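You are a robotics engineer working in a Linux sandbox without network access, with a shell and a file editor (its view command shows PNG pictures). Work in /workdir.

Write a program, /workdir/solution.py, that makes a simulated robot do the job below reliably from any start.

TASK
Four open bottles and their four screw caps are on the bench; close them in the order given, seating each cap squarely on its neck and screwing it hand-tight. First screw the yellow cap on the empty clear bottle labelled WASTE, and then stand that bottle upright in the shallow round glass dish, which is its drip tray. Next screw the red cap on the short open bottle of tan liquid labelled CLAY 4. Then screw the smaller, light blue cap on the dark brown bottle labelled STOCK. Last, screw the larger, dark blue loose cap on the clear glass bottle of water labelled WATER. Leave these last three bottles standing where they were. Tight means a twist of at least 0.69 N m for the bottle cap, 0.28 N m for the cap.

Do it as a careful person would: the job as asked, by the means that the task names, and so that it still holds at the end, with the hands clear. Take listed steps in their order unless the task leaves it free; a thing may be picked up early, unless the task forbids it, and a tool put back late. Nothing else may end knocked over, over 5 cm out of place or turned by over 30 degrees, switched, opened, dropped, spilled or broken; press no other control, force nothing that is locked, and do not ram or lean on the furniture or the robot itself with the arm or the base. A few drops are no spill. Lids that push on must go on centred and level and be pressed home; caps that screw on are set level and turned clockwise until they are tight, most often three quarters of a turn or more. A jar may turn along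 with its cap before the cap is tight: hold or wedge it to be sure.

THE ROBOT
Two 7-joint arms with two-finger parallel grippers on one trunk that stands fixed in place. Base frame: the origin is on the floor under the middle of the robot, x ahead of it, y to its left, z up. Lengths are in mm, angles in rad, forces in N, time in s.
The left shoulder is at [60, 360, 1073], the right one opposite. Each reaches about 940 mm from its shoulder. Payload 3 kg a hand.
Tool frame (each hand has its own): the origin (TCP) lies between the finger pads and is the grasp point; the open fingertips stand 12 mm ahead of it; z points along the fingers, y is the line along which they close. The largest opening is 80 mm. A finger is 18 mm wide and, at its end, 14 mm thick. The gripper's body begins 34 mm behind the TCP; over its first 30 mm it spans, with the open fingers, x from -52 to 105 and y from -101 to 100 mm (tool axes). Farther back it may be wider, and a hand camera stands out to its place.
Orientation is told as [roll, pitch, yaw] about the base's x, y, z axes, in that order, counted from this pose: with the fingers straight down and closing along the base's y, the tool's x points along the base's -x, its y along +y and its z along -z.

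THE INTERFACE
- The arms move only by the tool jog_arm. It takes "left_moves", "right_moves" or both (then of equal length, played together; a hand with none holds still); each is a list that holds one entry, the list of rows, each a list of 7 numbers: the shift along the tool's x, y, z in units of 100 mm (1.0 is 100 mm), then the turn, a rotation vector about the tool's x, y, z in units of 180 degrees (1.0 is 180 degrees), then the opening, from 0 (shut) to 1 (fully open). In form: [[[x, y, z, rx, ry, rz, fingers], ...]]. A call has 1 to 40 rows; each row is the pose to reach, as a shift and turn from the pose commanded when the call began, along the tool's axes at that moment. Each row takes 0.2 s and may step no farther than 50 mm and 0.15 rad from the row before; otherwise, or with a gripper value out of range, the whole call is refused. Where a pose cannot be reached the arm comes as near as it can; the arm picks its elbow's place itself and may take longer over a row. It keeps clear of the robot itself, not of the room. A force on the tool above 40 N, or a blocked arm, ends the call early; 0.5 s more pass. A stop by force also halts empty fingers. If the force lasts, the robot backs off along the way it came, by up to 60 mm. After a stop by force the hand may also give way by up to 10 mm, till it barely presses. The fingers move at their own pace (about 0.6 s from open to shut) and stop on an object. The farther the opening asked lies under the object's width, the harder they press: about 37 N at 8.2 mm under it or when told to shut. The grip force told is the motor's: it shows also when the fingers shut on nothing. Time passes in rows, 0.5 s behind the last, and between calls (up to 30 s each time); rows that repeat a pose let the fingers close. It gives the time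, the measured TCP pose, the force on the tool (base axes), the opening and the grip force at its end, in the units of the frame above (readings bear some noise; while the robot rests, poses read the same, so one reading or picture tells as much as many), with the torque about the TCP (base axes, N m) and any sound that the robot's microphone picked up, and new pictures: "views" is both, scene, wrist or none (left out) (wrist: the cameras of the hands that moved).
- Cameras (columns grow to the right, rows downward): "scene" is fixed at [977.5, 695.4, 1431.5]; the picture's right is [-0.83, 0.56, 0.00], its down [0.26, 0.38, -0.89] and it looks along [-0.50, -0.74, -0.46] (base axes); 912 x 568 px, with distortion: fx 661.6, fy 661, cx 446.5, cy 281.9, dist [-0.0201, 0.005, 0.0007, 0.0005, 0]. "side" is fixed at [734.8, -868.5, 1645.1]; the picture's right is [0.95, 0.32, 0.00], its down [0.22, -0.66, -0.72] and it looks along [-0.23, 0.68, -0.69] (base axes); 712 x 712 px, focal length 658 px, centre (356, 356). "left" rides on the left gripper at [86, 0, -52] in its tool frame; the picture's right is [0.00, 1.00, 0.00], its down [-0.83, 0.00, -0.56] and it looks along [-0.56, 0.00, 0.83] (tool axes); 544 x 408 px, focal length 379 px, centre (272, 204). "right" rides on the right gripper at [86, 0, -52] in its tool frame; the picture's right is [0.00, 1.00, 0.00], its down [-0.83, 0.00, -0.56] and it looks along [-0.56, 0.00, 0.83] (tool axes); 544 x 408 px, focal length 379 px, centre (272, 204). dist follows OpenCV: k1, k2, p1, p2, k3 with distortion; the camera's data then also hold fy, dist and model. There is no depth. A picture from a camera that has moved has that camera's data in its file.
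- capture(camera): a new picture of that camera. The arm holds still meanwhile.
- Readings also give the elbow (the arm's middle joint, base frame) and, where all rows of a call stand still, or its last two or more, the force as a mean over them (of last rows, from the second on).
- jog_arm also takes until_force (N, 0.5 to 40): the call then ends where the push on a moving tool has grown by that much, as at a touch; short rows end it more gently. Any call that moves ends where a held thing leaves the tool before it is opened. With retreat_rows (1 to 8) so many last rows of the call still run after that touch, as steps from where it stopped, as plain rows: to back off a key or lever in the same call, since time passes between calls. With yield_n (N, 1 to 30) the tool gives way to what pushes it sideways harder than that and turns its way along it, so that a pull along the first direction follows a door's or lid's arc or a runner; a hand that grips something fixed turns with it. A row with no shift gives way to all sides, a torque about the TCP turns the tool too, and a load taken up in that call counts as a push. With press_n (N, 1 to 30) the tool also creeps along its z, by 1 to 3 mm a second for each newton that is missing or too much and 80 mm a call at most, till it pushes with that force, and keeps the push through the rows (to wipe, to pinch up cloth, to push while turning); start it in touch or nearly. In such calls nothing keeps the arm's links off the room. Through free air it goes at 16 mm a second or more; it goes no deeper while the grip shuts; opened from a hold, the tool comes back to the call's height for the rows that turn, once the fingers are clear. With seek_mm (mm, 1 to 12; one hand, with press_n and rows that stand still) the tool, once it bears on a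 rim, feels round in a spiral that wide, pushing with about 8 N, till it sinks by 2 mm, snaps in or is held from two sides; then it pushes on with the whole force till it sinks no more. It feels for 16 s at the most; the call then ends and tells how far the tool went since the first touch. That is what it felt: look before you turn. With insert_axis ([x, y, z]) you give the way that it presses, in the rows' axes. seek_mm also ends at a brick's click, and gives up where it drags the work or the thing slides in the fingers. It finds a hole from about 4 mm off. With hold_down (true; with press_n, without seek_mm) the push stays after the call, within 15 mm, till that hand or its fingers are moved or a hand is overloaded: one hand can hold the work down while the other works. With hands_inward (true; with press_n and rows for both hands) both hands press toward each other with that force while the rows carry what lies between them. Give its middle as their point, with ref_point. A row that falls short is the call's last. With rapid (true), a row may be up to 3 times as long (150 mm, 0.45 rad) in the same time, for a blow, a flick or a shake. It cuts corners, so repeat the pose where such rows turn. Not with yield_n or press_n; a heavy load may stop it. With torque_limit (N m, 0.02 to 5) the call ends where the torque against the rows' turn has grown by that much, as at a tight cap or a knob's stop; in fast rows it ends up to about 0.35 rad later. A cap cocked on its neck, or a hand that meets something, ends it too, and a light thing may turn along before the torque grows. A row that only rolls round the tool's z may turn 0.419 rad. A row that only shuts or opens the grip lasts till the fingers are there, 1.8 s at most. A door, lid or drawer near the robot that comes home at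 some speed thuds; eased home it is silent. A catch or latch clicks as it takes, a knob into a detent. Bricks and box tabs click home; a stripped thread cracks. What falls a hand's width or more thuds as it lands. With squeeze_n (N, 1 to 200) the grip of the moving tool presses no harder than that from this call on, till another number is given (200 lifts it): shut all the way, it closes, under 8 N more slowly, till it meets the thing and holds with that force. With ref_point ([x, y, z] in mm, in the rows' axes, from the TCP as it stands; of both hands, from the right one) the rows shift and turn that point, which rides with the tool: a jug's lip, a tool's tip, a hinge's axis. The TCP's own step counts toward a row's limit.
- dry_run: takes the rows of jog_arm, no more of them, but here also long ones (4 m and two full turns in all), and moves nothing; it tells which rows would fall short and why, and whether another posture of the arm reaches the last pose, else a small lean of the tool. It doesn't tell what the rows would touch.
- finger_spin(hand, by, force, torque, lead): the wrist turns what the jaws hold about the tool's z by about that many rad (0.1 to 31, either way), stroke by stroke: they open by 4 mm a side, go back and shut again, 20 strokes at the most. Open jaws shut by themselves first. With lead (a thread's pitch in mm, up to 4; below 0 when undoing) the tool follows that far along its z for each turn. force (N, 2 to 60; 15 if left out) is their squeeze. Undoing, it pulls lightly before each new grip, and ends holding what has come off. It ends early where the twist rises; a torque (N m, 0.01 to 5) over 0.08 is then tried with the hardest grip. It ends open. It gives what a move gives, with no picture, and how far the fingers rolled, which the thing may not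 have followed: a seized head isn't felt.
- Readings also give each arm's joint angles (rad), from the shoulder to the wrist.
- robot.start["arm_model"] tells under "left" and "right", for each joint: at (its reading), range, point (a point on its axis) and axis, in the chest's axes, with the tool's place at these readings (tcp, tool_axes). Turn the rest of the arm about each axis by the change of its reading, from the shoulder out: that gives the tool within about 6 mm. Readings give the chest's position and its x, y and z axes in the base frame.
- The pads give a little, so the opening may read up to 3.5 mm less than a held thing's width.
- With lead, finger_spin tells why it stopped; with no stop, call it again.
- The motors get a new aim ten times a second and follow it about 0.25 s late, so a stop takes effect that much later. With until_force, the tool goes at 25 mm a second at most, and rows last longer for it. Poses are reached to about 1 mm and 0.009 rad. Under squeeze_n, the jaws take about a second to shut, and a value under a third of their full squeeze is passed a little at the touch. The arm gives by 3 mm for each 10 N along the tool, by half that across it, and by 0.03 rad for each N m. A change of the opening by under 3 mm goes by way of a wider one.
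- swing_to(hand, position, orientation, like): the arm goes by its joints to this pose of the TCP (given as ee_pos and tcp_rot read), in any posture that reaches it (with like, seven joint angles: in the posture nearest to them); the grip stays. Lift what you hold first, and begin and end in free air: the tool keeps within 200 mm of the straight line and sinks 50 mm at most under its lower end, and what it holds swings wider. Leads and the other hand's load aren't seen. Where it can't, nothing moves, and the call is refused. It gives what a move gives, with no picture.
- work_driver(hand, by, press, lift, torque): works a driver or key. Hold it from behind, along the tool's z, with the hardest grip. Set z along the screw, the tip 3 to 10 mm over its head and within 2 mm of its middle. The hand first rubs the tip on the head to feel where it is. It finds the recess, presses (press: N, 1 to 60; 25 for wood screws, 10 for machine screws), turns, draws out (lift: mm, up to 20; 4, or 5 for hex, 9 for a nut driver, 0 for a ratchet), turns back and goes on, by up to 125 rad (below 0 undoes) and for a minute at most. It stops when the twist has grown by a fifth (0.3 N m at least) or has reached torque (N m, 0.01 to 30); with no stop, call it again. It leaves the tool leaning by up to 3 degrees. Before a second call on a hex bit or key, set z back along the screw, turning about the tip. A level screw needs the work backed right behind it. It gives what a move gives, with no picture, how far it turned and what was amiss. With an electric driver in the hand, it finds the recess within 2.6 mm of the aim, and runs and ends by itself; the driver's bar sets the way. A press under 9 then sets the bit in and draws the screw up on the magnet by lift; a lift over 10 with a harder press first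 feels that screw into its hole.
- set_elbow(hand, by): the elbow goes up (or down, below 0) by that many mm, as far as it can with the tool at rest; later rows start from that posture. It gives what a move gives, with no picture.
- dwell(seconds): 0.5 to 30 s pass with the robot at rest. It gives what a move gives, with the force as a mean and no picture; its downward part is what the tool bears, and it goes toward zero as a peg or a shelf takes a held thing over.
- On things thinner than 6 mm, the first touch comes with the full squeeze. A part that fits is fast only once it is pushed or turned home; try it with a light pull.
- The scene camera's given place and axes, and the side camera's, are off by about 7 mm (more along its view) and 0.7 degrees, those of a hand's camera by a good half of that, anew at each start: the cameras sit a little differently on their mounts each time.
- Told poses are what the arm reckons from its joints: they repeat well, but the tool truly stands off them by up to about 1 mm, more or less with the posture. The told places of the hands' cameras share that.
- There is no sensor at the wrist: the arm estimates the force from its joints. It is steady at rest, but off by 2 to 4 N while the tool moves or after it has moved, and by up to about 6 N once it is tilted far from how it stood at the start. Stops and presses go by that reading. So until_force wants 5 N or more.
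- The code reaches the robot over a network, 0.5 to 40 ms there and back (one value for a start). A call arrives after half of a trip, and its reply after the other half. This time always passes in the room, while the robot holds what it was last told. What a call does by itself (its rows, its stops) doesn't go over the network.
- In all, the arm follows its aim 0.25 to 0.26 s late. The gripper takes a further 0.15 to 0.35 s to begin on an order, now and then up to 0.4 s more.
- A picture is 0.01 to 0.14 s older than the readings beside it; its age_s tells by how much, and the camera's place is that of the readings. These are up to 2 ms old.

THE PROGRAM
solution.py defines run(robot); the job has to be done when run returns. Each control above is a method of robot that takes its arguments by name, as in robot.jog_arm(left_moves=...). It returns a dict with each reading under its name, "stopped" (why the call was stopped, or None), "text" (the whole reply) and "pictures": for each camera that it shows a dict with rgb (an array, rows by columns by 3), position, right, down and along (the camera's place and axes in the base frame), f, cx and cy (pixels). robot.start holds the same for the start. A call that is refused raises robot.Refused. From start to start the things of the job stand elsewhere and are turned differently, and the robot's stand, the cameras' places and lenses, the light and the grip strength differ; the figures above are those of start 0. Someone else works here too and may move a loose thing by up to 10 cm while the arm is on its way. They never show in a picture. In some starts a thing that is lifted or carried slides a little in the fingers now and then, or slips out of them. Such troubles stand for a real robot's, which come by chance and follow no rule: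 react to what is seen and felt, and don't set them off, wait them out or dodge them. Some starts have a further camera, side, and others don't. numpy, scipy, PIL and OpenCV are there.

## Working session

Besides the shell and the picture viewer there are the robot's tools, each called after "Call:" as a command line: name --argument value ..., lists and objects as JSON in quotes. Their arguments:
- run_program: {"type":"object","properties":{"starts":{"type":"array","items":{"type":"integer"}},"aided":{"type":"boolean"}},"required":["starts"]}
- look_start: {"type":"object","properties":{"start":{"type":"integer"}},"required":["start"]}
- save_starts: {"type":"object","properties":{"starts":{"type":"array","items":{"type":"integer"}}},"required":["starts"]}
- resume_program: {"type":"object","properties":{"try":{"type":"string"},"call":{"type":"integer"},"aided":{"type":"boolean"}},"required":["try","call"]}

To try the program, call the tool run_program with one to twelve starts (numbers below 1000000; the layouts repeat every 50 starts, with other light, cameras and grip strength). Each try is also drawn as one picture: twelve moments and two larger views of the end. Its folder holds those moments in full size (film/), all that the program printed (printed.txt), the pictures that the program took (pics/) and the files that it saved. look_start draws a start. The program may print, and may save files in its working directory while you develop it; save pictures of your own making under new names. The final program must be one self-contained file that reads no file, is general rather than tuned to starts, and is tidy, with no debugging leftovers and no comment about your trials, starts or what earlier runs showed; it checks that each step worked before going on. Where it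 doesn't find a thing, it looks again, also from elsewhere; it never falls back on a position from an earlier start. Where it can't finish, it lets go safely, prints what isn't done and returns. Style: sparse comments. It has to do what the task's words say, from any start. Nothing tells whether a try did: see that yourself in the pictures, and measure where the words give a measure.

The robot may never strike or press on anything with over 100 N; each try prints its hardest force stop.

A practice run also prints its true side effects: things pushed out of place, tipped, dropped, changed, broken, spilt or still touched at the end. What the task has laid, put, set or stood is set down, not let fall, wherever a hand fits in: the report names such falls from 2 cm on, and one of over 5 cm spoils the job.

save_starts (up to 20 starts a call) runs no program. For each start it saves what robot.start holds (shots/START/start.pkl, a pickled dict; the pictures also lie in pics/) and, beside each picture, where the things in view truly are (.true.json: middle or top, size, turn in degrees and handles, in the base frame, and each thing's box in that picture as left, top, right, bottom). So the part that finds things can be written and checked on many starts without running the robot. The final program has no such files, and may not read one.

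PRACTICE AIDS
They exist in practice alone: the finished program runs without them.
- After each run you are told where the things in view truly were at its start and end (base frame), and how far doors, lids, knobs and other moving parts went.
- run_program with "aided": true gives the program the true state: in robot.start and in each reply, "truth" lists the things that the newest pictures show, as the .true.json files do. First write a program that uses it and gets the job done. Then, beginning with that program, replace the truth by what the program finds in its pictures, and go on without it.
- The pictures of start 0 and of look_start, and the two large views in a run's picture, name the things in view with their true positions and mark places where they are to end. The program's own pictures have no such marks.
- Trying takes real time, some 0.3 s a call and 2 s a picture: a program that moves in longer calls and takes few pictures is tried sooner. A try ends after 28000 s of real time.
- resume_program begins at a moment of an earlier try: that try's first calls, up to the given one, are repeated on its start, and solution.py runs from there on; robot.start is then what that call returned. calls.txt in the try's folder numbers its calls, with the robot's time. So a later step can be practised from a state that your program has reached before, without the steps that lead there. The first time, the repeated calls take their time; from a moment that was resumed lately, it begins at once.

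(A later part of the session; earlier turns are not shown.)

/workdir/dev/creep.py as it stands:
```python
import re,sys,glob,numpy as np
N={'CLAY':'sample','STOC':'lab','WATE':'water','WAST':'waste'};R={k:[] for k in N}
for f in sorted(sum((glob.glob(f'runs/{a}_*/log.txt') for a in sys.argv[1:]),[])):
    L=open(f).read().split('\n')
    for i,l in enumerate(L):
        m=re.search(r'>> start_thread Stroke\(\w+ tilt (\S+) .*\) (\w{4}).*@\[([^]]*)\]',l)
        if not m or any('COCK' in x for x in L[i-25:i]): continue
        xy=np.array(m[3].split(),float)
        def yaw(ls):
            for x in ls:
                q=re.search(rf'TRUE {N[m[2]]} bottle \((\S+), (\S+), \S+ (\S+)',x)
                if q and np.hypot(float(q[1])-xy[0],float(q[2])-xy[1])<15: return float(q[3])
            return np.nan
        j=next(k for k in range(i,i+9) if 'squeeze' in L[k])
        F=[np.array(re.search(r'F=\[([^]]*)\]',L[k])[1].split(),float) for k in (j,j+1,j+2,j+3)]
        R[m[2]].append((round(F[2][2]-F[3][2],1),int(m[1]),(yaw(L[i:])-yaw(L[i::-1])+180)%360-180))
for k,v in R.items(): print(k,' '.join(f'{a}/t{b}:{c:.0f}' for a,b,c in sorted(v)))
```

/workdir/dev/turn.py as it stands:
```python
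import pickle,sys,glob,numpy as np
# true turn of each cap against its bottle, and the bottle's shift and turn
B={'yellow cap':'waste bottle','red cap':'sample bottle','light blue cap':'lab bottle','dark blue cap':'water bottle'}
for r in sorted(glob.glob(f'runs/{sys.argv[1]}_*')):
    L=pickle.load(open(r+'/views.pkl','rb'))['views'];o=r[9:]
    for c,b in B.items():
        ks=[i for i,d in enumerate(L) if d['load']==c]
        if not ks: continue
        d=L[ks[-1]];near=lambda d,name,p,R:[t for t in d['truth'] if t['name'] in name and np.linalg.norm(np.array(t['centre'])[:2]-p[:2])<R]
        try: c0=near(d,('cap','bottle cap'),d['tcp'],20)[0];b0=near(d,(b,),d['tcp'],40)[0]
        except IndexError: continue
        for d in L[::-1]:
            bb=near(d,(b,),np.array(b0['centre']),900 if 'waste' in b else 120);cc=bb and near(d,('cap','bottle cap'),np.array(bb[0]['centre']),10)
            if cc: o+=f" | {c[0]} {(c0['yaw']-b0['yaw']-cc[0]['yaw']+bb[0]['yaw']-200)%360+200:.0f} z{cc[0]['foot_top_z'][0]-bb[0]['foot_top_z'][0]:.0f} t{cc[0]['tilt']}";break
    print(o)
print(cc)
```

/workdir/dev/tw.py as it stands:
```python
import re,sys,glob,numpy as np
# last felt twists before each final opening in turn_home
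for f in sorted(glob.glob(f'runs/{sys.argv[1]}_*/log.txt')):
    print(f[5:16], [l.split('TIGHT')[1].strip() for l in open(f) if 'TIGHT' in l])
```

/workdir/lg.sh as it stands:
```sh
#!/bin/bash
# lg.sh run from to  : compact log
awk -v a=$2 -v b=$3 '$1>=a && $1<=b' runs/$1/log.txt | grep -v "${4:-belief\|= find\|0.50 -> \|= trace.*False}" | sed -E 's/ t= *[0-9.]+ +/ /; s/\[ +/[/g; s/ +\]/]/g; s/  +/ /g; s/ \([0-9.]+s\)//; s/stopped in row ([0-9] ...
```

Call:
run_program --starts '[106,123,155,157,159,160,166,168]' --aided true

```text
start 106: the program ran to its end; ended at 913 s after 459 calls; force stops 0; side effects: none; picture: runs/022_start106/film.png
truly, at the start (base frame, mm): waste bottle middle [642.0, 41.0, 970.0], turned 55.0 degrees; petri dish middle [731.0, -481.0, 907.0], turned -114.0 degrees; sample bottle middle [840.0, 135.0, 957.0], turned 77.0 degrees; lab bottle middle [750.0, -23.0, 968.0], turned -22.0 degrees; water bottle middle [816.0, -144.0, 970.0], turned -86.0 degrees; bottle cap middle [680.0, 230.0, 915.0], turned -90.0 degrees; bottle cap middle [750.0, 310.0, 913.0], turned -90.0 degrees; bottle cap middle [670.0, -230.0, 913.0], turned -90.0 degrees; cap middle [670.0, -110.0, 913.0], turned -90.0 degrees
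truly, at the end (base frame, mm): waste bottle middle [730.0, -482.0, 974.0], turned 9.0 degrees; petri dish middle [731.0, -481.0, 907.0], turned -114.0 degrees; sample bottle middle [841.0, 134.0, 957.0], turned 74.0 degrees; lab bottle middle [747.0, -25.0, 968.0], turned -24.0 degrees; water bottle middle [817.0, -143.0, 970.0], turned -91.0 degrees
truly, parts that move: centrifuge mains switch turns from -12 (shut) to 12 (open) degrees: -12 at the start, -12 to -12 on the way, -12 at the end; centrifuge stop button slides from 0 (shut) to 3 (open) mm: -0 at the start, -0 to -0 on the way, -0 at the end; top drawer slides from 0 (shut) to 475 (open) mm: 0 at the start, 0 to 0 on the way, 0 at the end
All four bottles are closed.
real 1782 s, cpu 22 s, calls 459, views 74

start 123: the program ran to its end; ended at 853 s after 437 calls; force stops 0; side effects: none; picture: runs/022_start123/film.png
truly, at the start (base frame, mm): waste bottle middle [578.0, 77.0, 970.0], turned -92.0 degrees; petri dish middle [745.0, -558.0, 907.0], turned 4.0 degrees; sample bottle middle [751.0, 85.0, 957.0], turned -170.0 degrees; lab bottle middle [725.0, -76.0, 968.0], turned -159.0 degrees; water bottle middle [749.0, -218.0, 970.0], turned 66.0 degrees; bottle cap middle [620.0, -230.0, 913.0], turned -90.0 degrees; cap middle [620.0, -110.0, 913.0], turned -90.0 degrees; bottle cap middle [630.0, 230.0, 915.0], turned -90.0 degrees; long capillary tube middle [873.0, -396.0, 1072.0]; medium capillary tube middle [900.0, -279.0, 1072.0]; green capillary tube middle [884.0, -343.0, 1037.0]; gas manifold middle [872.0, -265.0, 994.0], turned -90.0 degrees; bottle cap middle [700.0, 310.0, 913.0], turned -90.0 degrees; vial head middle [897.0, -357.0, 995.0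], turned -90.0 degrees; vial head middle [911.0, -296.0, 1000.0], turned -90.0 degrees; vial head middle [887.0, -418.0, 995.0], turned -90.0 degrees
truly, at the end (base frame, mm): waste bottle middle [745.0, -558.0, 974.0], turned -161.0 degrees; petri dish middle [745.0, -558.0, 907.0], turned 4.0 degrees; sample bottle middle [751.0, 86.0, 957.0], turned -175.0 degrees; lab bottle middle [725.0, -77.0, 968.0], turned -161.0 degrees; water bottle middle [751.0, -226.0, 970.0], turned 64.0 degrees
truly, parts that move: centrifuge mains switch turns from -12 (shut) to 12 (open) degrees: -12 at the start, -12 to -12 on the way, -12 at the end; top drawer slides from 0 (shut) to 475 (open) mm: 0 at the start, 0 to 0 on the way, 0 at the end
!! 421 carry the WATER bottle does not stand where it was set down
All four bottles are closed.
real 1615 s, cpu 21 s, calls 437, views 74

start 155: the program ran to its end; ended at 822 s after 425 calls; force stops 0; side effects: none; picture: runs/022_start155/film.png
truly, at the start (base frame, mm): waste bottle middle [645.0, 111.0, 970.0], turned -162.0 degrees; petri dish middle [703.0, -551.0, 907.0], turned 54.0 degrees; sample bottle middle [766.0, 97.0, 957.0], turned 8.0 degrees; lab bottle middle [633.0, -24.0, 968.0], turned 110.0 degrees; water bottle middle [660.0, -364.0, 970.0], turned -148.0 degrees; bottle cap middle [630.0, 230.0, 915.0], turned -90.0 degrees; bottle cap middle [620.0, -230.0, 913.0], turned -90.0 degrees; bottle cap middle [700.0, 310.0, 913.0], turned -90.0 degrees; cap middle [620.0, -110.0, 913.0], turned -90.0 degrees; green capillary tube middle [884.0, -343.0, 1037.0]; medium capillary tube middle [900.0, -279.0, 1072.0]; gas manifold middle [872.0, -265.0, 994.0], turned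 -90.0 degrees; vial head middle [897.0, -357.0, 995.0], turned -90.0 degrees; vial head middle [887.0, -418.0, 995.0], turned -90.0 degrees; vial head middle [911.0, -296.0, 1000.0], turned -90.0 degrees; glass vial middle [898.0, -357.0, 958.0], turned -90.0 degrees
truly, at the end (base frame, mm): waste bottle middle [703.0, -550.0, 974.0], turned 140.0 degrees; petri dish middle [703.0, -551.0, 907.0], turned 54.0 degrees; sample bottle middle [766.0, 97.0, 957.0], turned 4.0 degrees; lab bottle middle [635.0, -23.0, 968.0], turned 102.0 degrees; water bottle middle [662.0, -363.0, 970.0], turned -151.0 degrees
truly, parts that move: centrifuge mains switch turns from -12 (shut) to 12 (open) degrees: -12 at the start, -12 to -12 on the way, -12 at the end; top drawer slides from 0 (shut) to 475 (open) mm: 0 at the start, 0 to 0 on the way, 0 at the end
All four bottles are closed.
real 1501 s, cpu 19 s, calls 425, views 72

start 157: the program ran to its end; ended at 807 s after 392 calls; force stops 0; side effects: none; picture: runs/022_start157/film.png
truly, at the start (base frame, mm): waste bottle middle [542.0, -36.0, 970.0], turned 178.0 degrees; petri dish middle [655.0, -507.0, 907.0], turned -177.0 degrees; sample bottle middle [632.0, 81.0, 957.0], turned -120.0 degrees; lab bottle middle [728.0, -6.0, 968.0], turned -88.0 degrees; water bottle middle [663.0, -144.0, 970.0], turned -29.0 degrees; long capillary tube middle [823.0, -446.0, 1072.0]; medium capillary tube middle [850.0, -330.0, 1072.0]; bottle cap middle [580.0, 180.0, 915.0], turned -90.0 degrees; green capillary tube middle [834.0, -393.0, 1037.0]; bottle cap middle [570.0, -280.0, 913.0], turned -90.0 degrees; gas manifold middle [821.0, -315.0, 994.0], turned -90.0 degrees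; vial head middle [847.0, -407.0, 995.0], turned -90.0 degrees; bottle cap middle [650.0, 260.0, 913.0], turned -90.0 degrees; vial head middle [860.0, -347.0, 1000.0], turned -90.0 degrees; vial head middle [836.0, -468.0, 995.0], turned -90.0 degrees; vial head middle [869.0, -283.0, 998.0], turned -90.0 degrees
truly, at the end (base frame, mm): waste bottle middle [654.0, -507.0, 974.0], turned 124.0 degrees; petri dish middle [655.0, -507.0, 907.0], turned -177.0 degrees; sample bottle middle [633.0, 78.0, 957.0], turned -128.0 degrees; lab bottle middle [730.0, -7.0, 968.0], turned -97.0 degrees; water bottle middle [662.0, -146.0, 970.0], turned -32.0 degrees; centrifuge mains switch middle [746.0, 485.0, 941.0], turned to -12.0 degrees (shut -12.0, open 12.0); bottle cap middle [654.0, -507.0, 1034.0], turned -113.0 degrees; centrifuge stop button middle [748.0, 522.0, 942.0], slid to -0.0 (shut 0.0, open 3.0); centrifuge start button middle [748.0, 550.0, 942.0], slid to -0.0 (shut 0.0, open 3.0)
truly, parts that move: centrifuge mains switch turns from -12 (shut) to 12 (open) degrees: -12 at the start, -12 to -12 on the way, -12 at the end; centrifuge stop button slides from 0 (shut) to 3 (open) mm: -0 at the start, -0 to -0 on the way, -0 at the end; centrifuge start button slides from 0 (shut) to 3 (open) mm: -0 at the start, -0 to -0 on the way, -0 at the end; centrifuge lid turns from 0 (shut) to 100 (open) degrees: -0 at the start, -0 to -0 on the way, -0 at the end; top drawer slides from 0 (shut) to 475 (open) mm: 0 at the start, 0 to 0 on the way, 0 at the end
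All four bottles are closed.
real 1526 s, cpu 18 s, calls 392, views 63

start 159: the program ran to its end; ended at 810 s after 398 calls; force stops 0; side effects: none; picture: runs/022_start159/film.png
truly, at the start (base frame, mm): waste bottle middle [654.0, -19.0, 970.0], turned 142.0 degrees; petri dish middle [674.0, -568.0, 907.0], turned -172.0 degrees; sample bottle middle [643.0, 153.0, 957.0], turned -4.0 degrees; lab bottle middle [707.0, -134.0, 968.0], turned 157.0 degrees; water bottle middle [650.0, -321.0, 970.0], turned 150.0 degrees; bottle cap middle [570.0, -230.0, 913.0], turned -90.0 degrees; bottle cap middle [580.0, 230.0, 915.0], turned -90.0 degrees; long capillary tube middle [823.0, -396.0, 1072.0]; cap middle [570.0, -110.0, 913.0], turned -90.0 degrees; medium capillary tube middle [850.0, -279.0, 1072.0]; green capillary tube middle [834.0, -343.0, 1037.0]; gas manifold middle [822.0, -265.0, 994.0], turned -90.0 degrees; vial head middle [861.0, -296.0, 1000.0], turned -90.0 degrees; vial head middle [847.0, -357.0, 995.0], turned -90.0 degrees; bottle cap middle [650.0, 310.0, 913.0], turned -90.0 degrees; vial head middle [869.0, -233.0, 998.0], turned -90.0 degrees
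truly, at the end (base frame, mm): waste bottle middle [674.0, -568.0, 974.0], turned 90.0 degrees; petri dish middle [674.0, -568.0, 907.0], turned -172.0 degrees; sample bottle middle [643.0, 154.0, 957.0], turned -5.0 degrees; lab bottle middle [708.0, -131.0, 968.0], turned 157.0 degrees; water bottle middle [650.0, -318.0, 970.0], turned 148.0 degrees; bottle cap middle [643.0, 154.0, 1001.0], turned -51.0 degrees; centrifuge mains switch middle [746.0, 535.0, 941.0], turned to -12.0 degrees (shut -12.0, open 12.0)
truly, parts that move: centrifuge mains switch turns from -12 (shut) to 12 (open) degrees: -12 at the start, -12 to -12 on the way, -12 at the end; centrifuge stop button slides from 0 (shut) to 3 (open) mm: -0 at the start, -0 to -0 on the way, -0 at the end; centrifuge start button slides from 0 (shut) to 3 (open) mm: -0 at the start, -0 to -0 on the way, -0 at the end; top drawer slides from 0 (shut) to 475 (open) mm: 0 at the start, 0 to 0 on the way, 0 at the end
!! 50 hover the yellow cap slipped out of the fingers
All four bottles are closed.
real 1552 s, cpu 20 s, calls 398, views 65

start 160: the program ran to its end; ended at 883 s after 448 calls; force stops 0; side effects: none; picture: runs/022_start160/film.png
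truly, at the start (base frame, mm): waste bottle middle [343.0, 461.0, 970.0], turned 88.0 degrees; petri dish middle [673.0, 136.0, 907.0], turned -32.0 degrees; sample bottle middle [393.0, 632.0, 957.0], turned 52.0 degrees; lab bottle middle [522.0, 515.0, 968.0], turned -51.0 degrees; water bottle middle [590.0, 323.0, 970.0], turned -135.0 degrees; cap middle [445.0, 361.0, 913.0], turned -45.0 degrees; bottle cap middle [530.0, 276.0, 913.0], turned -45.0 degrees; bottle cap middle [212.0, 608.0, 915.0], turned -45.0 degrees
truly, at the end (base frame, mm): waste bottle middle [672.0, 136.0, 974.0], turned 44.0 degrees; petri dish middle [673.0, 136.0, 907.0], turned -32.0 degrees; sample bottle middle [393.0, 633.0, 957.0], turned 51.0 degrees; lab bottle middle [523.0, 515.0, 968.0], turned -56.0 degrees; water bottle middle [589.0, 324.0, 970.0], turned -141.0 degrees; bottle cap middle [393.0, 633.0, 1001.0], turned 98.0 degrees; tube cap middle [402.0, 855.0, 966.0], turned -45.0 degrees; tube stand middle [346.0, 884.0, 915.0], turned -45.0 degrees; cap middle [523.0, 515.0, 1029.0], turned -43.0 degrees
truly, parts that move: pressure knob turns from 0 (shut) to 270 (open) degrees: 135 at the start, 135 to 135 on the way, 135 at the end; centrifuge mains switch turns from -12 (shut) to 12 (open) degrees: -12 at the start, -12 to -12 on the way, -12 at the end; centrifuge lid turns from 0 (shut) to 100 (open) degrees: -0 at the start, -0 to -0 on the way, -0 at the end; centrifuge stop button slides from 0 (shut) to 3 (open) mm: -0 at the start, -0 to -0 on the way, -0 at the end; centrifuge start button slides from 0 (shut) to 3 (open) mm: -0 at the start, -0 to -0 on the way, -0 at the end
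!! 259 hover the light blue cap slipped out of the fingers
All four bottles are closed.
real 1652 s, cpu 40 s, calls 447, views 90

start 166: the program ran to its end; ended at 956 s after 499 calls; force stops 0; side effects: none; picture: runs/022_start166/film.png
truly, at the start (base frame, mm): waste bottle middle [664.0, 92.0, 970.0], turned -114.0 degrees; petri dish middle [765.0, -480.0, 907.0], turned 78.0 degrees; sample bottle middle [820.0, 150.0, 957.0], turned -90.0 degrees; lab bottle middle [803.0, 61.0, 968.0], turned -20.0 degrees; water bottle middle [661.0, -28.0, 970.0], turned -11.0 degrees; bottle cap middle [680.0, 230.0, 915.0], turned -90.0 degrees; bottle cap middle [750.0, 310.0, 913.0], turned -90.0 degrees; bottle cap middle [670.0, -230.0, 913.0], turned -90.0 degrees; cap middle [670.0, -110.0, 913.0], turned -90.0 degrees; centrifuge mains switch middle [846.0, 535.0, 941.0], turned to -12.0 degrees (shut -12.0, open 12.0); centrifuge stop button middle [848.0, 572.0, 942.0], slid to -0.0 (shut 0.0, open 3.0)
truly, at the end (base frame, mm): waste bottle middle [765.0, -480.0, 974.0], turned -160.0 degrees; petri dish middle [765.0, -480.0, 907.0], turned 78.0 degrees; sample bottle middle [822.0, 150.0, 957.0], turned -96.0 degrees; lab bottle middle [804.0, 60.0, 968.0], turned -21.0 degrees; water bottle middle [662.0, -28.0, 970.0], turned -21.0 degrees
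truly, parts that move: centrifuge mains switch turns from -12 (shut) to 12 (open) degrees: -12 at the start, -12 to -12 on the way, -12 at the end; centrifuge stop button slides from 0 (shut) to 3 (open) mm: -0 at the start, -0 to -0 on the way, -0 at the end; top drawer slides from 0 (shut) to 475 (open) mm: 0 at the start, 0 to 0 on the way, 0 at the end
!! 128 carry the WASTE bottle slipped out of the fingers
All four bottles are closed.
real 2483 s, cpu 20 s, calls 499, views 79

start 168: the program ran to its end; ended at 853 s after 465 calls; force stops 0; side effects: none; picture: runs/022_start168/film.png
truly, at the start (base frame, mm): waste bottle middle [678.0, 174.0, 970.0], turned -145.0 degrees; petri dish middle [761.0, -115.0, 907.0], turned -2.0 degrees; sample bottle middle [777.0, 171.0, 957.0], turned 11.0 degrees; lab bottle middle [791.0, 37.0, 968.0], turned 162.0 degrees; water bottle middle [643.0, 24.0, 970.0], turned -5.0 degrees; bottle cap middle [620.0, -180.0, 913.0], turned -90.0 degrees; cap middle [620.0, -60.0, 913.0], turned -90.0 degrees; medium capillary tube middle [900.0, -230.0, 1072.0]; long capillary tube middle [873.0, -346.0, 1072.0]; green capillary tube middle [884.0, -293.0, 1037.0]; gas manifold middle [871.0, -215.0, 994.0], turned -90.0 degrees; bottle cap middle [630.0, 280.0, 915.0], turned -90.0 degrees; vial head middle [911.0, -247.0, 1000.0], turned -90.0 degrees; vial head middle [897.0, -307.0, 995.0], turned -90.0 degrees; vial head middle [919.0, -183.0, 998.0], turned -90.0 degrees; bottle cap middle [700.0, 360.0, 913.0], turned -90.0 degrees
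truly, at the end (base frame, mm): waste bottle middle [762.0, -114.0, 974.0], turned -168.0 degrees; petri dish middle [761.0, -115.0, 907.0], turned -2.0 degrees; sample bottle middle [777.0, 172.0, 957.0], turned 5.0 degrees; lab bottle middle [791.0, 36.0, 968.0], turned 160.0 degrees; water bottle middle [639.0, 24.0, 970.0], turned -7.0 degrees
truly, parts that move: centrifuge mains switch turns from -12 (shut) to 12 (open) degrees: -12 at the start, -12 to -12 on the way, -12 at the end; top drawer slides from 0 (shut) to 475 (open) mm: 0 at the start, 0 to 0 on the way, 0 at the end
All four bottles are closed.
real 1712 s, cpu 20 s, calls 465, views 69
```

```bash
cd /workdir && python3 dev/creep.py 022; python3 dev/turn.py 022; python3 dev/tw.py 022; W=200 ./lg.sh 022_start123 408 426
```

```text
CLAY 10.4/t-20:-3 12.0/t0:-3 12.1/t-10:-1 12.9/t0:-2 13.7/t0:-1 14.9/t0:-4 16.7/t0:-1 18.5/t-10:-1
STOC 10.4/t-10:-1 12.0/t-10:-2 13.0/t0:-9 13.4/t0:-1 13.7/t0:0 14.6/t0:-7 15.2/t-20:0 16.2/t0:-4
WATE 12.3/t0:0 12.4/t-10:-1 13.1/t0:-1 13.6/t0:0 14.8/t0:-3 14.9/t0:-2 15.5/t0:-1 16.8/t-20:-2
WAST 13.4/t0:-1 14.3/t0:-2 14.4/t0:-1 14.5/t0:-3 14.7/t0:-1 15.3/t0:-2 15.7/t0:-1 20.6/t0:-1
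start106 | y 360 z117 t0 | r 360 z86 t0 | l 432 z116 t0 | d 352 z117 t0
start123 | y 360 z117 t0 | r 361 z86 t0 | l 432 z116 t0 | d 351 z117 t0
start155 | y 360 z117 t0 | r 360 z86 t0 | l 432 z116 t0 | d 350 z117 t0
start157 | y 359 z117 t0 | r 360 z86 t0 | l 429 z116 t0 | d 353 z117 t0
start159 | y 360 z117 t0 | r 375 z86 t0 | l 432 z116 t0 | d 353 z117 t0
start160 | y 359 z117 t0 | r 359 z86 t0 | l 432 z116 t0 | d 352 z117 t0
start166 | y 361 z117 t0 | r 360 z86 t0 | l 430 z116 t0 | d 352 z117 t0
start168 | y 360 z117 t0 | r 359 z86 t0 | l 432 z116 t0 | d 351 z117 t0
[{'name': 'bottle cap', 'centre': [639.0, 24.0, 1030.0], 'size': [57.0, 54.0, 26.0], 'yaw': -8.0, 'tilt': 0, 'foot_top_z': [1017.0, 1043.0]}]
022_start10 ['[0.65 0.54 0.89 1.54]', '[0.7  0.95 0.93 1.23]', '[-0.08 -0.07  0.09  0.84]', '[0.93 0.81 0.87 1.02]']
022_start12 ['[0.57 0.75 1.07 1.57]', '[0.52 0.59 0.76 1.31]', '[0.41 0.49 0.48 0.72]', '[0.68 0.72 0.97 1.05]']
022_start15 ['[0.59 0.74 0.91 1.34]', '[0.54 0.66 1.04 1.4 ]', '[0.52 0.44 0.44 0.67]', '[0.66 0.62 0.89 1.18]']
022_start15 ['[0.72 0.52 0.82 1.16]', '[0.59 0.59 1.02 1.48]', '[0.37 0.29 0.55 0.59]', '[0.71 0.86 0.91 1.07]']
022_start15 ['[0.58 0.73 0.8  1.28]', '[0.42 0.4  0.98 1.27]', '[0.29 0.4  0.39 0.77]', '[0.87 0.85 0.9  1.22]']
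022_start16 ['[0.7  0.43 1.02 1.05]', '[0.54 0.66 1.06 1.41]', '[0.36 0.38 0.6  1.02]', '[0.86 0.83 0.9  1.06]']
022_start16 ['[0.7  0.58 0.65 1.32]', '[0.55 0.63 0.64 1.14]', '[-0.48  0.45  0.66  0.71]', '[0.59 0.86 0.98 1.01]']
022_start16 ['[0.64 0.79 0.85 1.54]', '[0.26 0.48 0.94 1.19]', '[-0.03  0.01  0.44  0.75]', '[0.78 0.78 0.93 1.02]']
408 r 2 view p=[720. -230.8 1097.9] r=[0.3 -0.1 11.] F=[1.5 0.1 0.5] M=[-0.07 0.19 0.04] w=71.8 g=0.0 q3=0.1
408 = confirm WATER bottle@[720.56 -231.99]^0.0 view408 -> True WATER bottle@[720.07 -231.27]^0.0
408 >> grip right WATER bottle@[720.07 -231.27]^0.0 [720.07 -231.27 1036.]
409 r 2 uf9 p=[719.7 -229.5 1035.8] r=[0.3 -0.1 11.] F=[2.7 -0.8 0.1] M=[0.04 0.18 0.12] w=71.8 g=0.2 q3=0.1
410 r 1 uf9 p=[720. -230.7 1035.8] r=[0.3 -0.1 11.] F=[3.1 -0.6 -0.6] M=[0.02 0.25 0.09] w=71.8 g=0.0 q3=0.1
411 r 1 {'squeeze_n': 200.0} p=[720.1 -230.8 1035.8] r=[0.3 -0.1 11.] F=[3. -0.7 -0.8] M=[0. 0.22 0.08] w=53.6 g=34.2 q3=0.1
412 r 3 p=[720.1 -231.5 1052.5] r=[0.3 -0.1 11.] F=[2. -0.5 -4.7] M=[-0.02 0.25 0.01] w=53.6 g=34.2 q3=0.1
413 r 2 view p=[720.1 -231.5 1052.5] r=[0.3 -0.1 11.] F=[2.1 -0.7 -4.8] M=[-0.05 0.26 0.05] w=53.6 g=33.7 q3=0.1
413 TRUE water bottle (720.0, -232.0, 987.0) 63.0 0 [917.0, 1057.0]
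413 TRUE bottle cap (720.0, -231.0, 1047.0) -25.0 0 [1034.0, 1060.0]
413 = best_level WATER bottle@[719.99 -231.52]^0.0 [0. 5.57 11.13 16.7] view413 -> (WATER bottle@[719.74 -231.7]^16.7, 0.88) 
413 = left_behind WATER bottle@[719.99 -231.52]^16.7 0.00 view413 -> False 
414 r 1 p=[720.2 -231.5 1053.] r=[0.3 -0.1 11.] F=[2.5 -0.9 -4.9] M=[-0.01 0.32 0.02] w=53.6 g=34.2 q3=0.1
415 r 3 p=[748.1 -218.4 1052.9] r=[0.3 0.1 11.4] F=[2.2 0.4 -4.7] M=[-0.13 0.36 0.01] w=53.6 g=33.9 q3=0.1
416 r 2 view p=[748.1 -218.5 1052.7] r=[0.3 0.1 11.4] F=[1.9 0.4 -5.1] M=[-0.2 0.31 0.1] w=53.6 g=33.8 q3=0.1
416 TRUE water bottle (748.0, -219.0, 987.0) 64.0 0 [917.0, 1057.0]
416 TRUE bottle cap (748.0, -219.0, 1047.0) -24.0 0 [1034.0, 1060.0]
416 = best_level WATER bottle@[747.45 -218.63]^16.9 [16.9 14.9 12.9 10.9 8.9 6.9 4.9 2.9 0.9 -1.1 -3.1 -5.1] view416 -> (WATER bottle@[747.86 -218.97]^16.9, 0.79) 
417 r 1 p=[748.8 -217.5 1053.2] r=[0.3 0.1 11.4] F=[1.5 -0.1 -5.3] M=[-0.08 0.09 0.12] w=53.6 g=33.5 q3=0.1
417 >> set_down right
418 r 14 uf6.0 p=[749.2 -217.6 1035.6] r=[0.4 0. 11.4] F=[1.8 0.1 -2.4] M=[0.07 0.3 0.11] w=53.6 g=33.2 q3=0.1 ['TOUCH 12]
418 >> let_go right
419 r 1 p=[749.2 -217.6 1035.8] r=[0.4 0. 11.4] F=[2.1 0. 0.3] M=[0.05 0.31 0.08] w=71.5 g=0.1 q3=0.1
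420 r 3 p=[748.8 -217. 1084.8] r=[-0.3 0. 11.5] F=[2.2 -0.1 0.] M=[-0.14 0.33 -0.02] w=71.5 g=0.0 q3=0.1
421 r 2 view p=[748.8 -217.1 1084.8] r=[-0.4 0. 11.4] F=[2.3 -0.2 0.2] M=[-0.06 0.31 0.02] w=71.5 g=0.1 q3=0.1
421 TRUE water bottle (751.0, -226.0, 970.0) 64.0 0 [900.0, 1040.0]
421 TRUE bottle cap (751.0, -226.0, 1030.0) -25.0 0 [1017.0, 1043.0]
421 = confirm WATER bottle@[749.18 -217.75]^0.0 view421 -> False WATER bottle@[749.18 -217.75]^0.0
421 !! TROUBLE carry Trouble('the WATER bottle does not stand where it was set down')
421 >> recover 
421 >> let_go left
421 >> let_go right
422 r 17 p=[329.3 -694.4 1291.9] r=[0.1 -0.1 -51.1] F=[2.5 -2.2 -1.1] M=[0.21 0.24 0.02] w=71.5 g=0.0 q3=-0.4
423 r 1 p=[329.9 -694.3 1289.7] r=[-0.1 0. -50.9] F=[1.7 -2.9 -0.5] M=[0.34 0.21 0.03] w=71.5 g=0.0 q3=-0.4
423 >> put_back WATER bottle@[749.18 -217.75]^0.0
423 >> review [749.18 -217.75]
423 >> overlook [749.18 -217.75] 0
424 r 13 p=[617.7 -243.7 1287.4] r=[-0.4 7.2 11.8] F=[2. 1. 0.2] M=[-0.16 0.16 0.01] w=71.5 g=0.0 q3=0.1
425 r 1 p=[617.7 -245.7 1289.8] r=[0.1 6.7 11.8] F=[2. 1. 1.] M=[-0.08 0.26 0.02] w=71.5 g=0.0 q3=0.1
426 r 2 view p=[617.6 -245.8 1289.7] r=[0. 6.7 11.8] F=[2.1 0.5 1.6] M=[-0.06 0.25 -0.02] w=71.5 g=0.1 q3=0.1
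426 >> stand_in_dish WASTE bottle@[744.65 -558.23]^4.0 dish@[744.31 -558.28]^0.0
426 >> review [744.65 -558.23]
426 >> overlook [744.65 -558.23] 0
```

```bash
cd /workdir && python3 dev/lv.py 3 022_start123:408,416,421; grep -l "does not stand where it was set down" runs/*/log.txt; grep -n "^41[89]\|^420" runs/022_start123/log.txt | cut -c1-330
```

```text
runs/022_start123/log.txt
779:418 t= 817.8      jog r 14 {'until_force': 6.0} p=[ 749.2 -217.6 1035.6] r=[ 0.4  0.  11.4] F=[ 1.8  0.1 -2.4] M=[0.07 0.3  0.11] w=53.6 g=33.2 q3=0.1 ['stopped in row 12 (right hand): the force on the tool changed by as much as was asked; the commanded pose now '] (7.3s)
780:418 t= 817.8 >> let_go right
781:419 t= 818.9      jog r 1  p=[ 749.2 -217.6 1035.8] r=[ 0.4  0.  11.4] F=[2.1 0.  0.3] M=[0.05 0.31 0.08] w=71.5 g=0.1 q3=0.1  (2.4s)
782:420 t= 820.0      jog r 3  p=[ 748.8 -217.  1084.8] r=[-0.3  0.  11.5] F=[ 2.2 -0.1  0. ] M=[-0.14  0.33 -0.02] w=71.5 g=0.0 q3=0.1  (1.8s)
```

View /workdir/v/m.png

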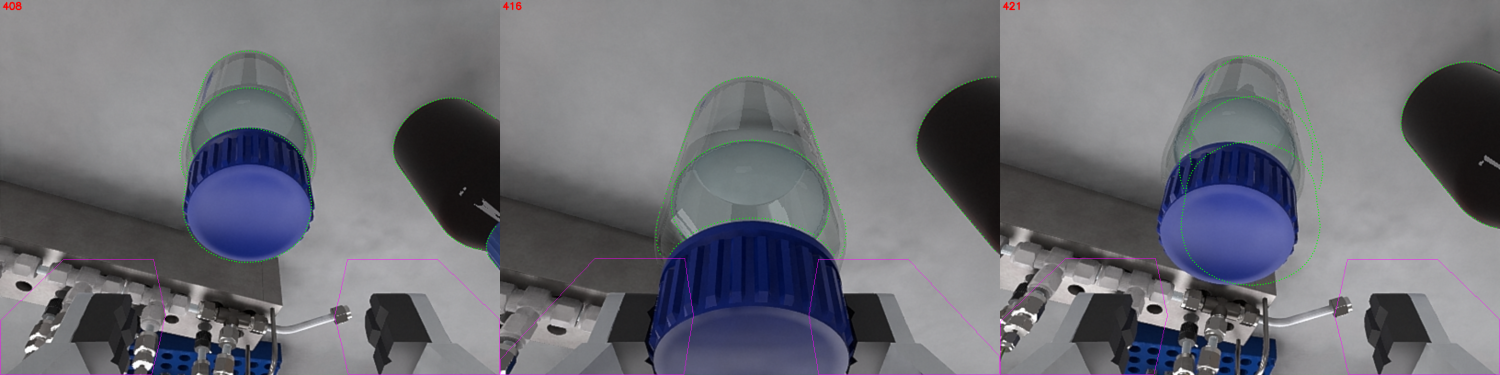

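```bash
cd /workdir && cat dev/moved.py | head -30; python3 dev/moved.py 2>&1 | tail -40; cat src/p3_plan.py
```

```text
import glob,re,numpy as np
for f in sorted(glob.glob('runs/0[012]*/log.txt')):
    for l in open(f):
        m=re.search(r'= trace (.*?)@\[([^]]*)\].*True .*@\[([^]]*)\]',l)
        if m:
            d=np.linalg.norm(np.array(m[2].split(),float)-np.array(m[3].split(),float))
            if d>20: print(f[5:17],l[:13],m[1],round(d),end='; ')
008_start0/l  63 t= 146.3  yellow cap 43; 010_start0/l 138 t= 273.4  WASTE bottle 26; 011_start14/ 276 t= 539.8  light blue cap 89; 011_start16/ 460 t= 893.9  dish 310; 011_start17/  56 t= 119.6  yellow cap 88; 011_start19/ 133 t= 264.8  WASTE bottle 64; 011_start6/l 131 t= 284.5  WASTE bottle 57; 014_start9/l 136 t= 277.8  WASTE bottle 62; 014_start9/l 142 t= 288.0  STOCK bottle 52; 017_start11/ 360 t= 728.4  WATER bottle 24; 017_start11/ 382 t= 766.4  WATER bottle 55; 017_start29/ 398 t= 791.5  WATER bottle 64; 018_start72/  39 t=  82.1  STOCK bottle 83; 018_start73/ 133 t= 263.4  WASTE bottle 63; 019_start106 117 t= 245.4  STOCK bottle 87; 020_start170 230 t= 455.5  STOCK bottle 56; 

def box_points(x, y, z, pitch=8):
    axes = [np.linspace(a, b, int((b - a) / pitch) + 2) for a, b in (x, y, z)]
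    points = np.stack(np.meshgrid(*axes, indexing='ij'), -1)
    shell = np.ones(points.shape[:3], bool)
    shell[1:-1, 1:-1, 1:-1] = False
    return points[shell]


CAMERA_PLACE = np.array([86.0, 0.0, -52.0])
CAMERA_AXES = np.array([[0.83, 0, 0.56], [0, 1, 0], [-0.56, 0, 0.83]])
PALM = np.concatenate([
    box_points((-20, 20), (-102, 102), (-55, -34)),
    box_points((-26, 26), (-104, 104), (-125, -55), 13),
    box_points((-33, 33), (-93, 93), (-152, -112), 14),
    box_points((-52, -28), (-17, 17), (-82, -45), 5),
    box_points((-13, 13), (-13, 13), (-13, 13), 4) @ CAMERA_AXES + [94, 0, -65],
    np.linspace((30, 0, -88), (80, 0, -68), 8),
    [(45 * math.cos(a), 45 * math.sin(a), z) for a in np.arange(0, 6.28, 0.314) for z in range(-260, -109, 15)]])
FINGER = np.concatenate([box_points((-9.5, 9.5), (0, 15), (-7, 12)), box_points((-10, 10), (4, 22), (-20, -7)),
                         box_points((-11, 11), (10, 27), (-34, -20))])

OPEN = 80.0
AJAR = 72.0
BITE = 7.0
FIRST_TURN = math.radians(120)
HOLD_SHORT = 5.0
LOW_LIFT = 17.0
YAW_STEP = math.radians(10)
TILTS = np.radians([0, -10, 10, -20, 20, -28, 28])
STEEPEST = np.radians([-33, 45])
WRIST_REACH = (215.0, 703.0)

Stroke = namedtuple('Stroke', 'arm tilt first last')
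Hold = namedtuple('Hold', 'arm azimuth height standoff posture')
Route = namedtuple('Route', 'arm tilt offset lift path')


def hand_points(tcp, tool, opening=OPEN):
    finger = FINGER + [0, opening / 2, 0]
    return tcp + np.concatenate([PALM, finger, finger * [1, -1, 1]]) @ tool.T


def from_above(yaw, tilt=0.0):
    return Rot.from_euler('xyz', [0, tilt, yaw]).as_matrix() @ TOOL_DOWN


def from_side(azimuth):
    ahead = np.r_[heading(azimuth), 0]
    return np.stack([UP, np.cross(ahead, UP), ahead], 1)


def hold_pose(xy, hold, back=HOLD_SHORT, height=None):
    return above(xy - back * heading(hold.azimuth), height or hold.height), from_side(hold.azimuth)


def hold_way(xy, hold):
    """The poses of a holding hand: high up, where it sees the bottle, down beside it, round it."""
    stations = [(90, 300), (90, 220), (hold.standoff, 205), (hold.standoff, 130), (hold.standoff, hold.height)]
    return [hold_pose(xy, hold, *station) for station in stations] + [hold_pose(xy, hold)]


def longest_run(flags):
    edges = np.flatnonzero(np.diff(np.r_[0, np.asarray(flags, int), 0])).reshape(-1, 2)
    return max(edges, key=lambda run: run[1] - run[0], default=(0, 0))


class Planner:
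    """Chooses grips, holds and routes that keep clear of the things and of the bench's other gear."""

    def __init__(self, arms, bench):
        self.arms, self.bench = arms, bench
        self.obstacles, self.tried = [], []

    def without(self, things, *left_out):
        self.obstacles = [t for t in things if t.name not in [x.name for x in left_out]]
        return self

    def gaps(self, points):
        gap = points[:, 2] - BENCH - self.bench.height[self.bench.grid.index(points)]
        for thing in self.obstacles:
            radial = np.hypot(points[:, 0] - thing.xy[0], points[:, 1] - thing.xy[1])
            for radius, top in thing.cylinders():
                gap = np.minimum(gap, np.maximum(radial - radius, points[:, 2] - BENCH - top))
        return gap

    def clear(self, tcp, tool, opening=OPEN, margin=3.5):
        return self.gaps(hand_points(tcp, tool, opening)).min() >= margin

    def stroke(self, arm, xy, height, tilt, hold=None):
        """The longest clockwise sweep of a hand that grips from above."""
        yaws = arm.bearing(xy) + arm.yaw_offsets()
        tcp = above(xy, height)
        if hold:
            other = cKDTree(hand_points(*hold_pose(xy, hold)))
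            centres, radii = hold.arm.chain.balls(hold.posture[-1])

        def free(yaw):
            tool = from_above(yaw, tilt)
            if not (arm.reaches(tcp, tool) and arm.reaches(tcp + 45 * UP, tool, 8) and self.clear(tcp, tool, AJAR)):
                return False
            if not hold:
                return True
            posture = arm.natural(tcp, tool)
            if posture is None or other.query(hand_points(tcp, tool), distance_upper_bound=9)[0].min() < 8:
                return False
            own, sizes = arm.chain.balls(posture)
            return (np.linalg.norm(own[:, None] - centres, axis=2) - sizes[:, None] - radii).min() > 25

        start, end = longest_run([free(yaw) for yaw in yaws])
        return Stroke(arm, tilt, yaws[end - 1], yaws[start]) if end > start else None

    def best_stroke(self, arms, xy, height, hold=None, least=0.6):
        best, best_worth = None, -math.inf
        for tilt in TILTS:
            if best_worth >= 2.0 - 4 * abs(tilt):
                break
            for arm in arms:
                stroke = self.stroke(arm, xy, height, tilt, hold)
                if stroke and stroke.first - stroke.last >= least:
                    worth = min(stroke.first - stroke.last, 2.0) - 4 * abs(tilt)
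                    if worth > best_worth:
                        best, best_worth = stroke, worth
        return best

    def grip_yaw(self, arm, thing, tilt):
        """The handiest yaw for taking a thing from above, or None."""
        tcp = above(thing.xy, thing.top - BITE)
        worth = {}
        for offset in arm.yaw_offsets():
            yaw = arm.bearing(thing.xy) + offset
            tool = from_above(yaw, tilt)
            if arm.reaches(tcp, tool) and arm.reaches(above(thing.xy, 160), tool, 8):
                points = hand_points(tcp, tool, AJAR)
                gaps = self.gaps(points)
                if gaps.min() >= 3.5 and (abs(tilt) < 0.5 or arm.at_ease(tcp, tool)):
                    worth[yaw] = gaps[gaps < points[:, 2] - BENCH].min(initial=20) - abs(offset)
        return max(worth, key=worth.get, default=None)

    def capping(self, cap, bottle, things):
        """The yaw for taking a cap and the stroke for starting it on the bottle, or None."""
        height = bottle.kind.height
        for least, tilt in itertools.product((0.8, 0.4), TILTS):
            for arm in sorted(self.arms, key=lambda arm: max(arm.range_to(cap.xy), arm.range_to(bottle.xy))):
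                yaw = self.without(things, cap).grip_yaw(arm, cap, tilt)
                stroke = yaw is not None and self.without(things, cap, bottle).stroke(arm, bottle.xy, height, tilt)
                if stroke and stroke.first - stroke.last > least:
                    first = max(arm.bearing(bottle.xy) + FIRST_TURN / 2, stroke.last + FIRST_TURN)
                    return yaw, stroke._replace(first=min(first, stroke.first))
        return None

    def holds(self, arm, xy):
        """Level grips round a bottle's body, the roomiest first."""
        found = []
        for azimuth in arm.bearing(xy) + np.radians(np.arange(-100, 101, 8)):
            if any(distance(xy, place) < 30 and abs(azimuth - angle) < 0.2 for place, angle in self.tried):
                continue
            for height in (58.0, 68.0):
                hold = Hold(arm, azimuth, height, 0, None)
                tcp, tool = hold_pose(xy, hold)
                if distance(tcp - 207 * tool[:, 2], arm.chain.shoulder) > WRIST_REACH[1]:
                    break
                room = []
                for back in (HOLD_SHORT, 22, 40, 58):
                    points = hand_points(*hold_pose(xy, hold, back))
                    gaps = self.gaps(points)
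                    if gaps.min() < 4.5:
                        break
                    room.append(gaps[gaps < points[:, 2] - BENCH].min(initial=25))
                    hold = hold._replace(standoff=back)
                if len(room) < 2:
                    continue
                postures, margin = self.hold_postures(xy, hold)
                if margin > 0.15:
                    worth = min(room) / 25 + hold.standoff / 58 + 2 * min(margin, 0.5)
                    found.append((worth, hold._replace(posture=postures)))
                break
        return [hold for _, hold in sorted(found, key=lambda pair: -pair[0])]

    def hold_postures(self, xy, hold):
        """Joint angles on the way down and in, and their least margin to the limits."""
        chain, other = hold.arm.chain, next(arm for arm in self.arms if arm is not hold.arm)
        options = [chain.postures(*pose, 120) for pose in hold_way(xy, hold)]
        best = (None, 0.0)
        if not all(len(q) for q, _ in options):
            return best
        for q, margin in sorted(zip(*options[-1]), key=lambda pair: abs(pair[0][2]))[:8]:
            postures = [q]
            for others, margins in options[-2::-1]:
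                steps = np.linalg.norm(others - postures[0], axis=1)
                k = steps.argmin()
                margin = min(margin, margins[k]) if steps[k] < 0.7 else 0
                postures.insert(0, others[k])
            margin = min(margin, q[3] - 0.6, q[5]) - 0.1 * abs(q[2])
            if margin > best[1]:
                centres, radii = chain.balls(q)
                apart = min(other.range_to(centre) - radius for centre, radius in zip(centres, radii)) > 130
                if apart and centres[0, 2] > BENCH + 200 and (self.gaps(centres) - radii)[:-2].min() > 12:
                    best = (postures, margin)
        return best

    def tightening(self, bottle, xy):
        """A hold for one hand and a stroke for the other, with the bottle at xy."""
        height = bottle.top - BITE
        for turner in sorted(self.arms, key=lambda arm: arm.range_to(xy)):
            holder = next(arm for arm in self.arms if arm is not turner)
            if turner.range_to(xy) > 890:
                continue
            for hold in self.holds(holder, xy)[:4]:
                stroke = self.best_stroke([turner], xy, height, hold)
                if stroke:
                    return hold, stroke
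        return None

    def room(self, thing, lift=0.0, overhang=False):
        """For each cell, the gap round a thing whose foot is there at this height."""
        grid, free = self.bench.grid, (self.bench.top | overhang) & (self.bench.height <= max(lift - 8, 0))
        gap = grid.cell * (ndimage.distance_transform_edt(free) - 0.5)
        for other in self.obstacles:
            if other.top > lift - 8:
                gap = np.minimum(gap, np.linalg.norm(grid.xy - other.xy, axis=2) - other.kind.radius)
        return gap - thing.kind.radius

    def spots(self, thing, near, spacing=2):
        """Roomy places on the bare bench, nearest first."""
        grid = self.bench.grid
        places = grid.xy[::spacing, ::spacing][self.room(thing)[::spacing, ::spacing] > 25]
        return places[np.argsort(np.linalg.norm(places - near, axis=1))]

    def path(self, start, goal, room, risk=0.0):
        """A short way through the cells with room, which prefers wide gaps and low risk."""
        grid = self.bench.grid
        toll = np.where(room > 4, 1 + (np.maximum(32 - room, 0) / 9) ** 2 + risk, math.inf)
        first, last = (tuple(int(i) for i in grid.index(np.asarray(p))) for p in (start, goal))
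        for end in (first, last):
            way_out = (np.linalg.norm(grid.xy - grid.xy[end], axis=2) < 55) & (room >= room[end])
            toll[way_out] = np.minimum(toll[way_out], 30)
        queue, came = [(0.0, first, None)], {}
        while queue and last not in came:
            cost, cell, parent = heapq.heappop(queue)
            if cell in came:
                continue
            came[cell] = parent
            for di, dj in ((1, 0), (0, 1), (-1, 0), (0, -1), (1, 1), (1, -1), (-1, 1), (-1, -1)):
                to = (cell[0] + di, cell[1] + dj)
                if to not in came and 0 <= to[0] < grid.shape[0] and 0 <= to[1] < grid.shape[1] and toll[to] < 99:
                    heapq.heappush(queue, (cost + math.hypot(di, dj) * toll[to], to, cell))
        if last not in came:
            return None
        cells = [last]
        while came[cells[-1]]:
            cells.append(came[cells[-1]])
        path = np.array([start] + [grid.xy[c] for c in cells[-2:0:-1]] + [goal])
        for _ in range(3):
            path[1:-1] = (path[:-2] + 2 * path[1:-1] + path[2:]) / 4
        return path

    def route(self, thing, goal, arms, least_lift=LOW_LIFT):
        """How one of the arms can carry a thing to the goal, as low and as upright as may be."""
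        if self.room(thing, overhang=True)[self.bench.grid.index(goal)] < -7:
            return None
        height = thing.top - BITE
        width = 2 * thing.cylinders()[-1][0]
        risk = np.clip(-self.room(thing) / 6, 0, 6)
        for lift, overhang in ((least_lift, False), (46.0, False), (46.0, True), (165.0, False)):
            room = self.room(thing, lift, overhang)
            for tilt in TILTS:
                for arm in arms:
                    ranges = np.linalg.norm(self.bench.grid.xy - arm.chain.shoulder[:2], axis=2)
                    ends = [arm.range_to(thing.xy), arm.range_to(goal)]
                    path = None
                    for offset in sorted(arm.yaw_offsets(), key=abs):
                        poses = [(above(xy, height), from_above(arm.bearing(xy) + offset, tilt))
                                 for xy in (thing.xy, goal)]
                        if not all(arm.reaches(p, R) and arm.reaches(p + max(lift, 45) * UP, R, 8)
                                   and self.clear(p, R, AJAR) for p, R in poses):
                            continue
                        if path is None:
                            span = (ranges < max(*ends, 740) + 5) & (ranges > min(*ends, 400) - 5)
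                            path = self.path(thing.xy, goal, np.where(span, room, -math.inf), risk)
                        if path is None:
                            break
                        if all(self.clear(above(xy, height + lift), from_above(arm.bearing(xy) + offset, tilt), width)
                               for xy in path):
                            return Route(arm, tilt, offset, lift, path)
        return None

    def ferry(self, arm, goal, yaw, height):
        """Poses that bring the cap in the hand to the goal over bare bench, no higher than need be."""
        cap = arm.load
        _, _, level, offset, tilt = arm.station()
        path = self.path(arm.tcp[:2], goal, np.maximum(self.room(cap) - 15, 5))
        turn = yaw - arm.bearing(goal) - offset
        shares = np.linspace(0, 1, len(path) + int(abs(turn) / 0.2))
        path = np.transpose([np.interp(shares, np.linspace(0, 1, len(path)), part) for part in path.T])
        rim = box_points((-28, 28), (-28, 28), (-27, -26))
        level, stops = level + 22, []
        for xy, offset in zip(path, offset + turn * shares):
            while level < max(height, 195):
                tcp, tool = above(xy, level), from_above(arm.bearing(xy) + offset, tilt)
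                if self.clear(tcp, tool, arm.width, 14) and self.gaps(tcp + rim).min() > 14:
                    break
                level += 10
            stops.append((xy, offset, level))
        stops.append((goal, offset, height))
        return [arm.within_reach(arm.bearing(xy), arm.range_to(xy), pair[1][2], offset, tilt)
                for pair in zip(stops, stops[1:]) for xy, offset, _ in pair]

    def fallen_grip(self, tcp, axis):
        """Arm, yaw and tilt for taking a cap across its axis and as squarely as may be, or None."""
        worth = {}
        for arm in self.arms:
            offsets = arm.yaw_offsets()
            if abs(axis[2]) < 0.99:
                first = (math.atan2(axis[1], axis[0]) - arm.bearing(tcp) - offsets[0]) % math.pi
                offsets = np.arange(offsets[0] + first, offsets[-1], math.pi)
            for offset in offsets:
                yaw = arm.bearing(tcp) + offset
                for tilt in np.r_[TILTS, STEEPEST]:
                    tool = from_above(yaw, tilt)
                    if arm.reaches(tcp + 60 * UP, tool) and self.clear(tcp, tool, AJAR) and arm.at_ease(tcp, tool):
                        worth[arm, yaw, tilt] = -tool[:, 2] @ axis - abs(offset) / 200 - arm.range_to(tcp) / 8000
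        return max(worth, key=worth.get, default=None)
```

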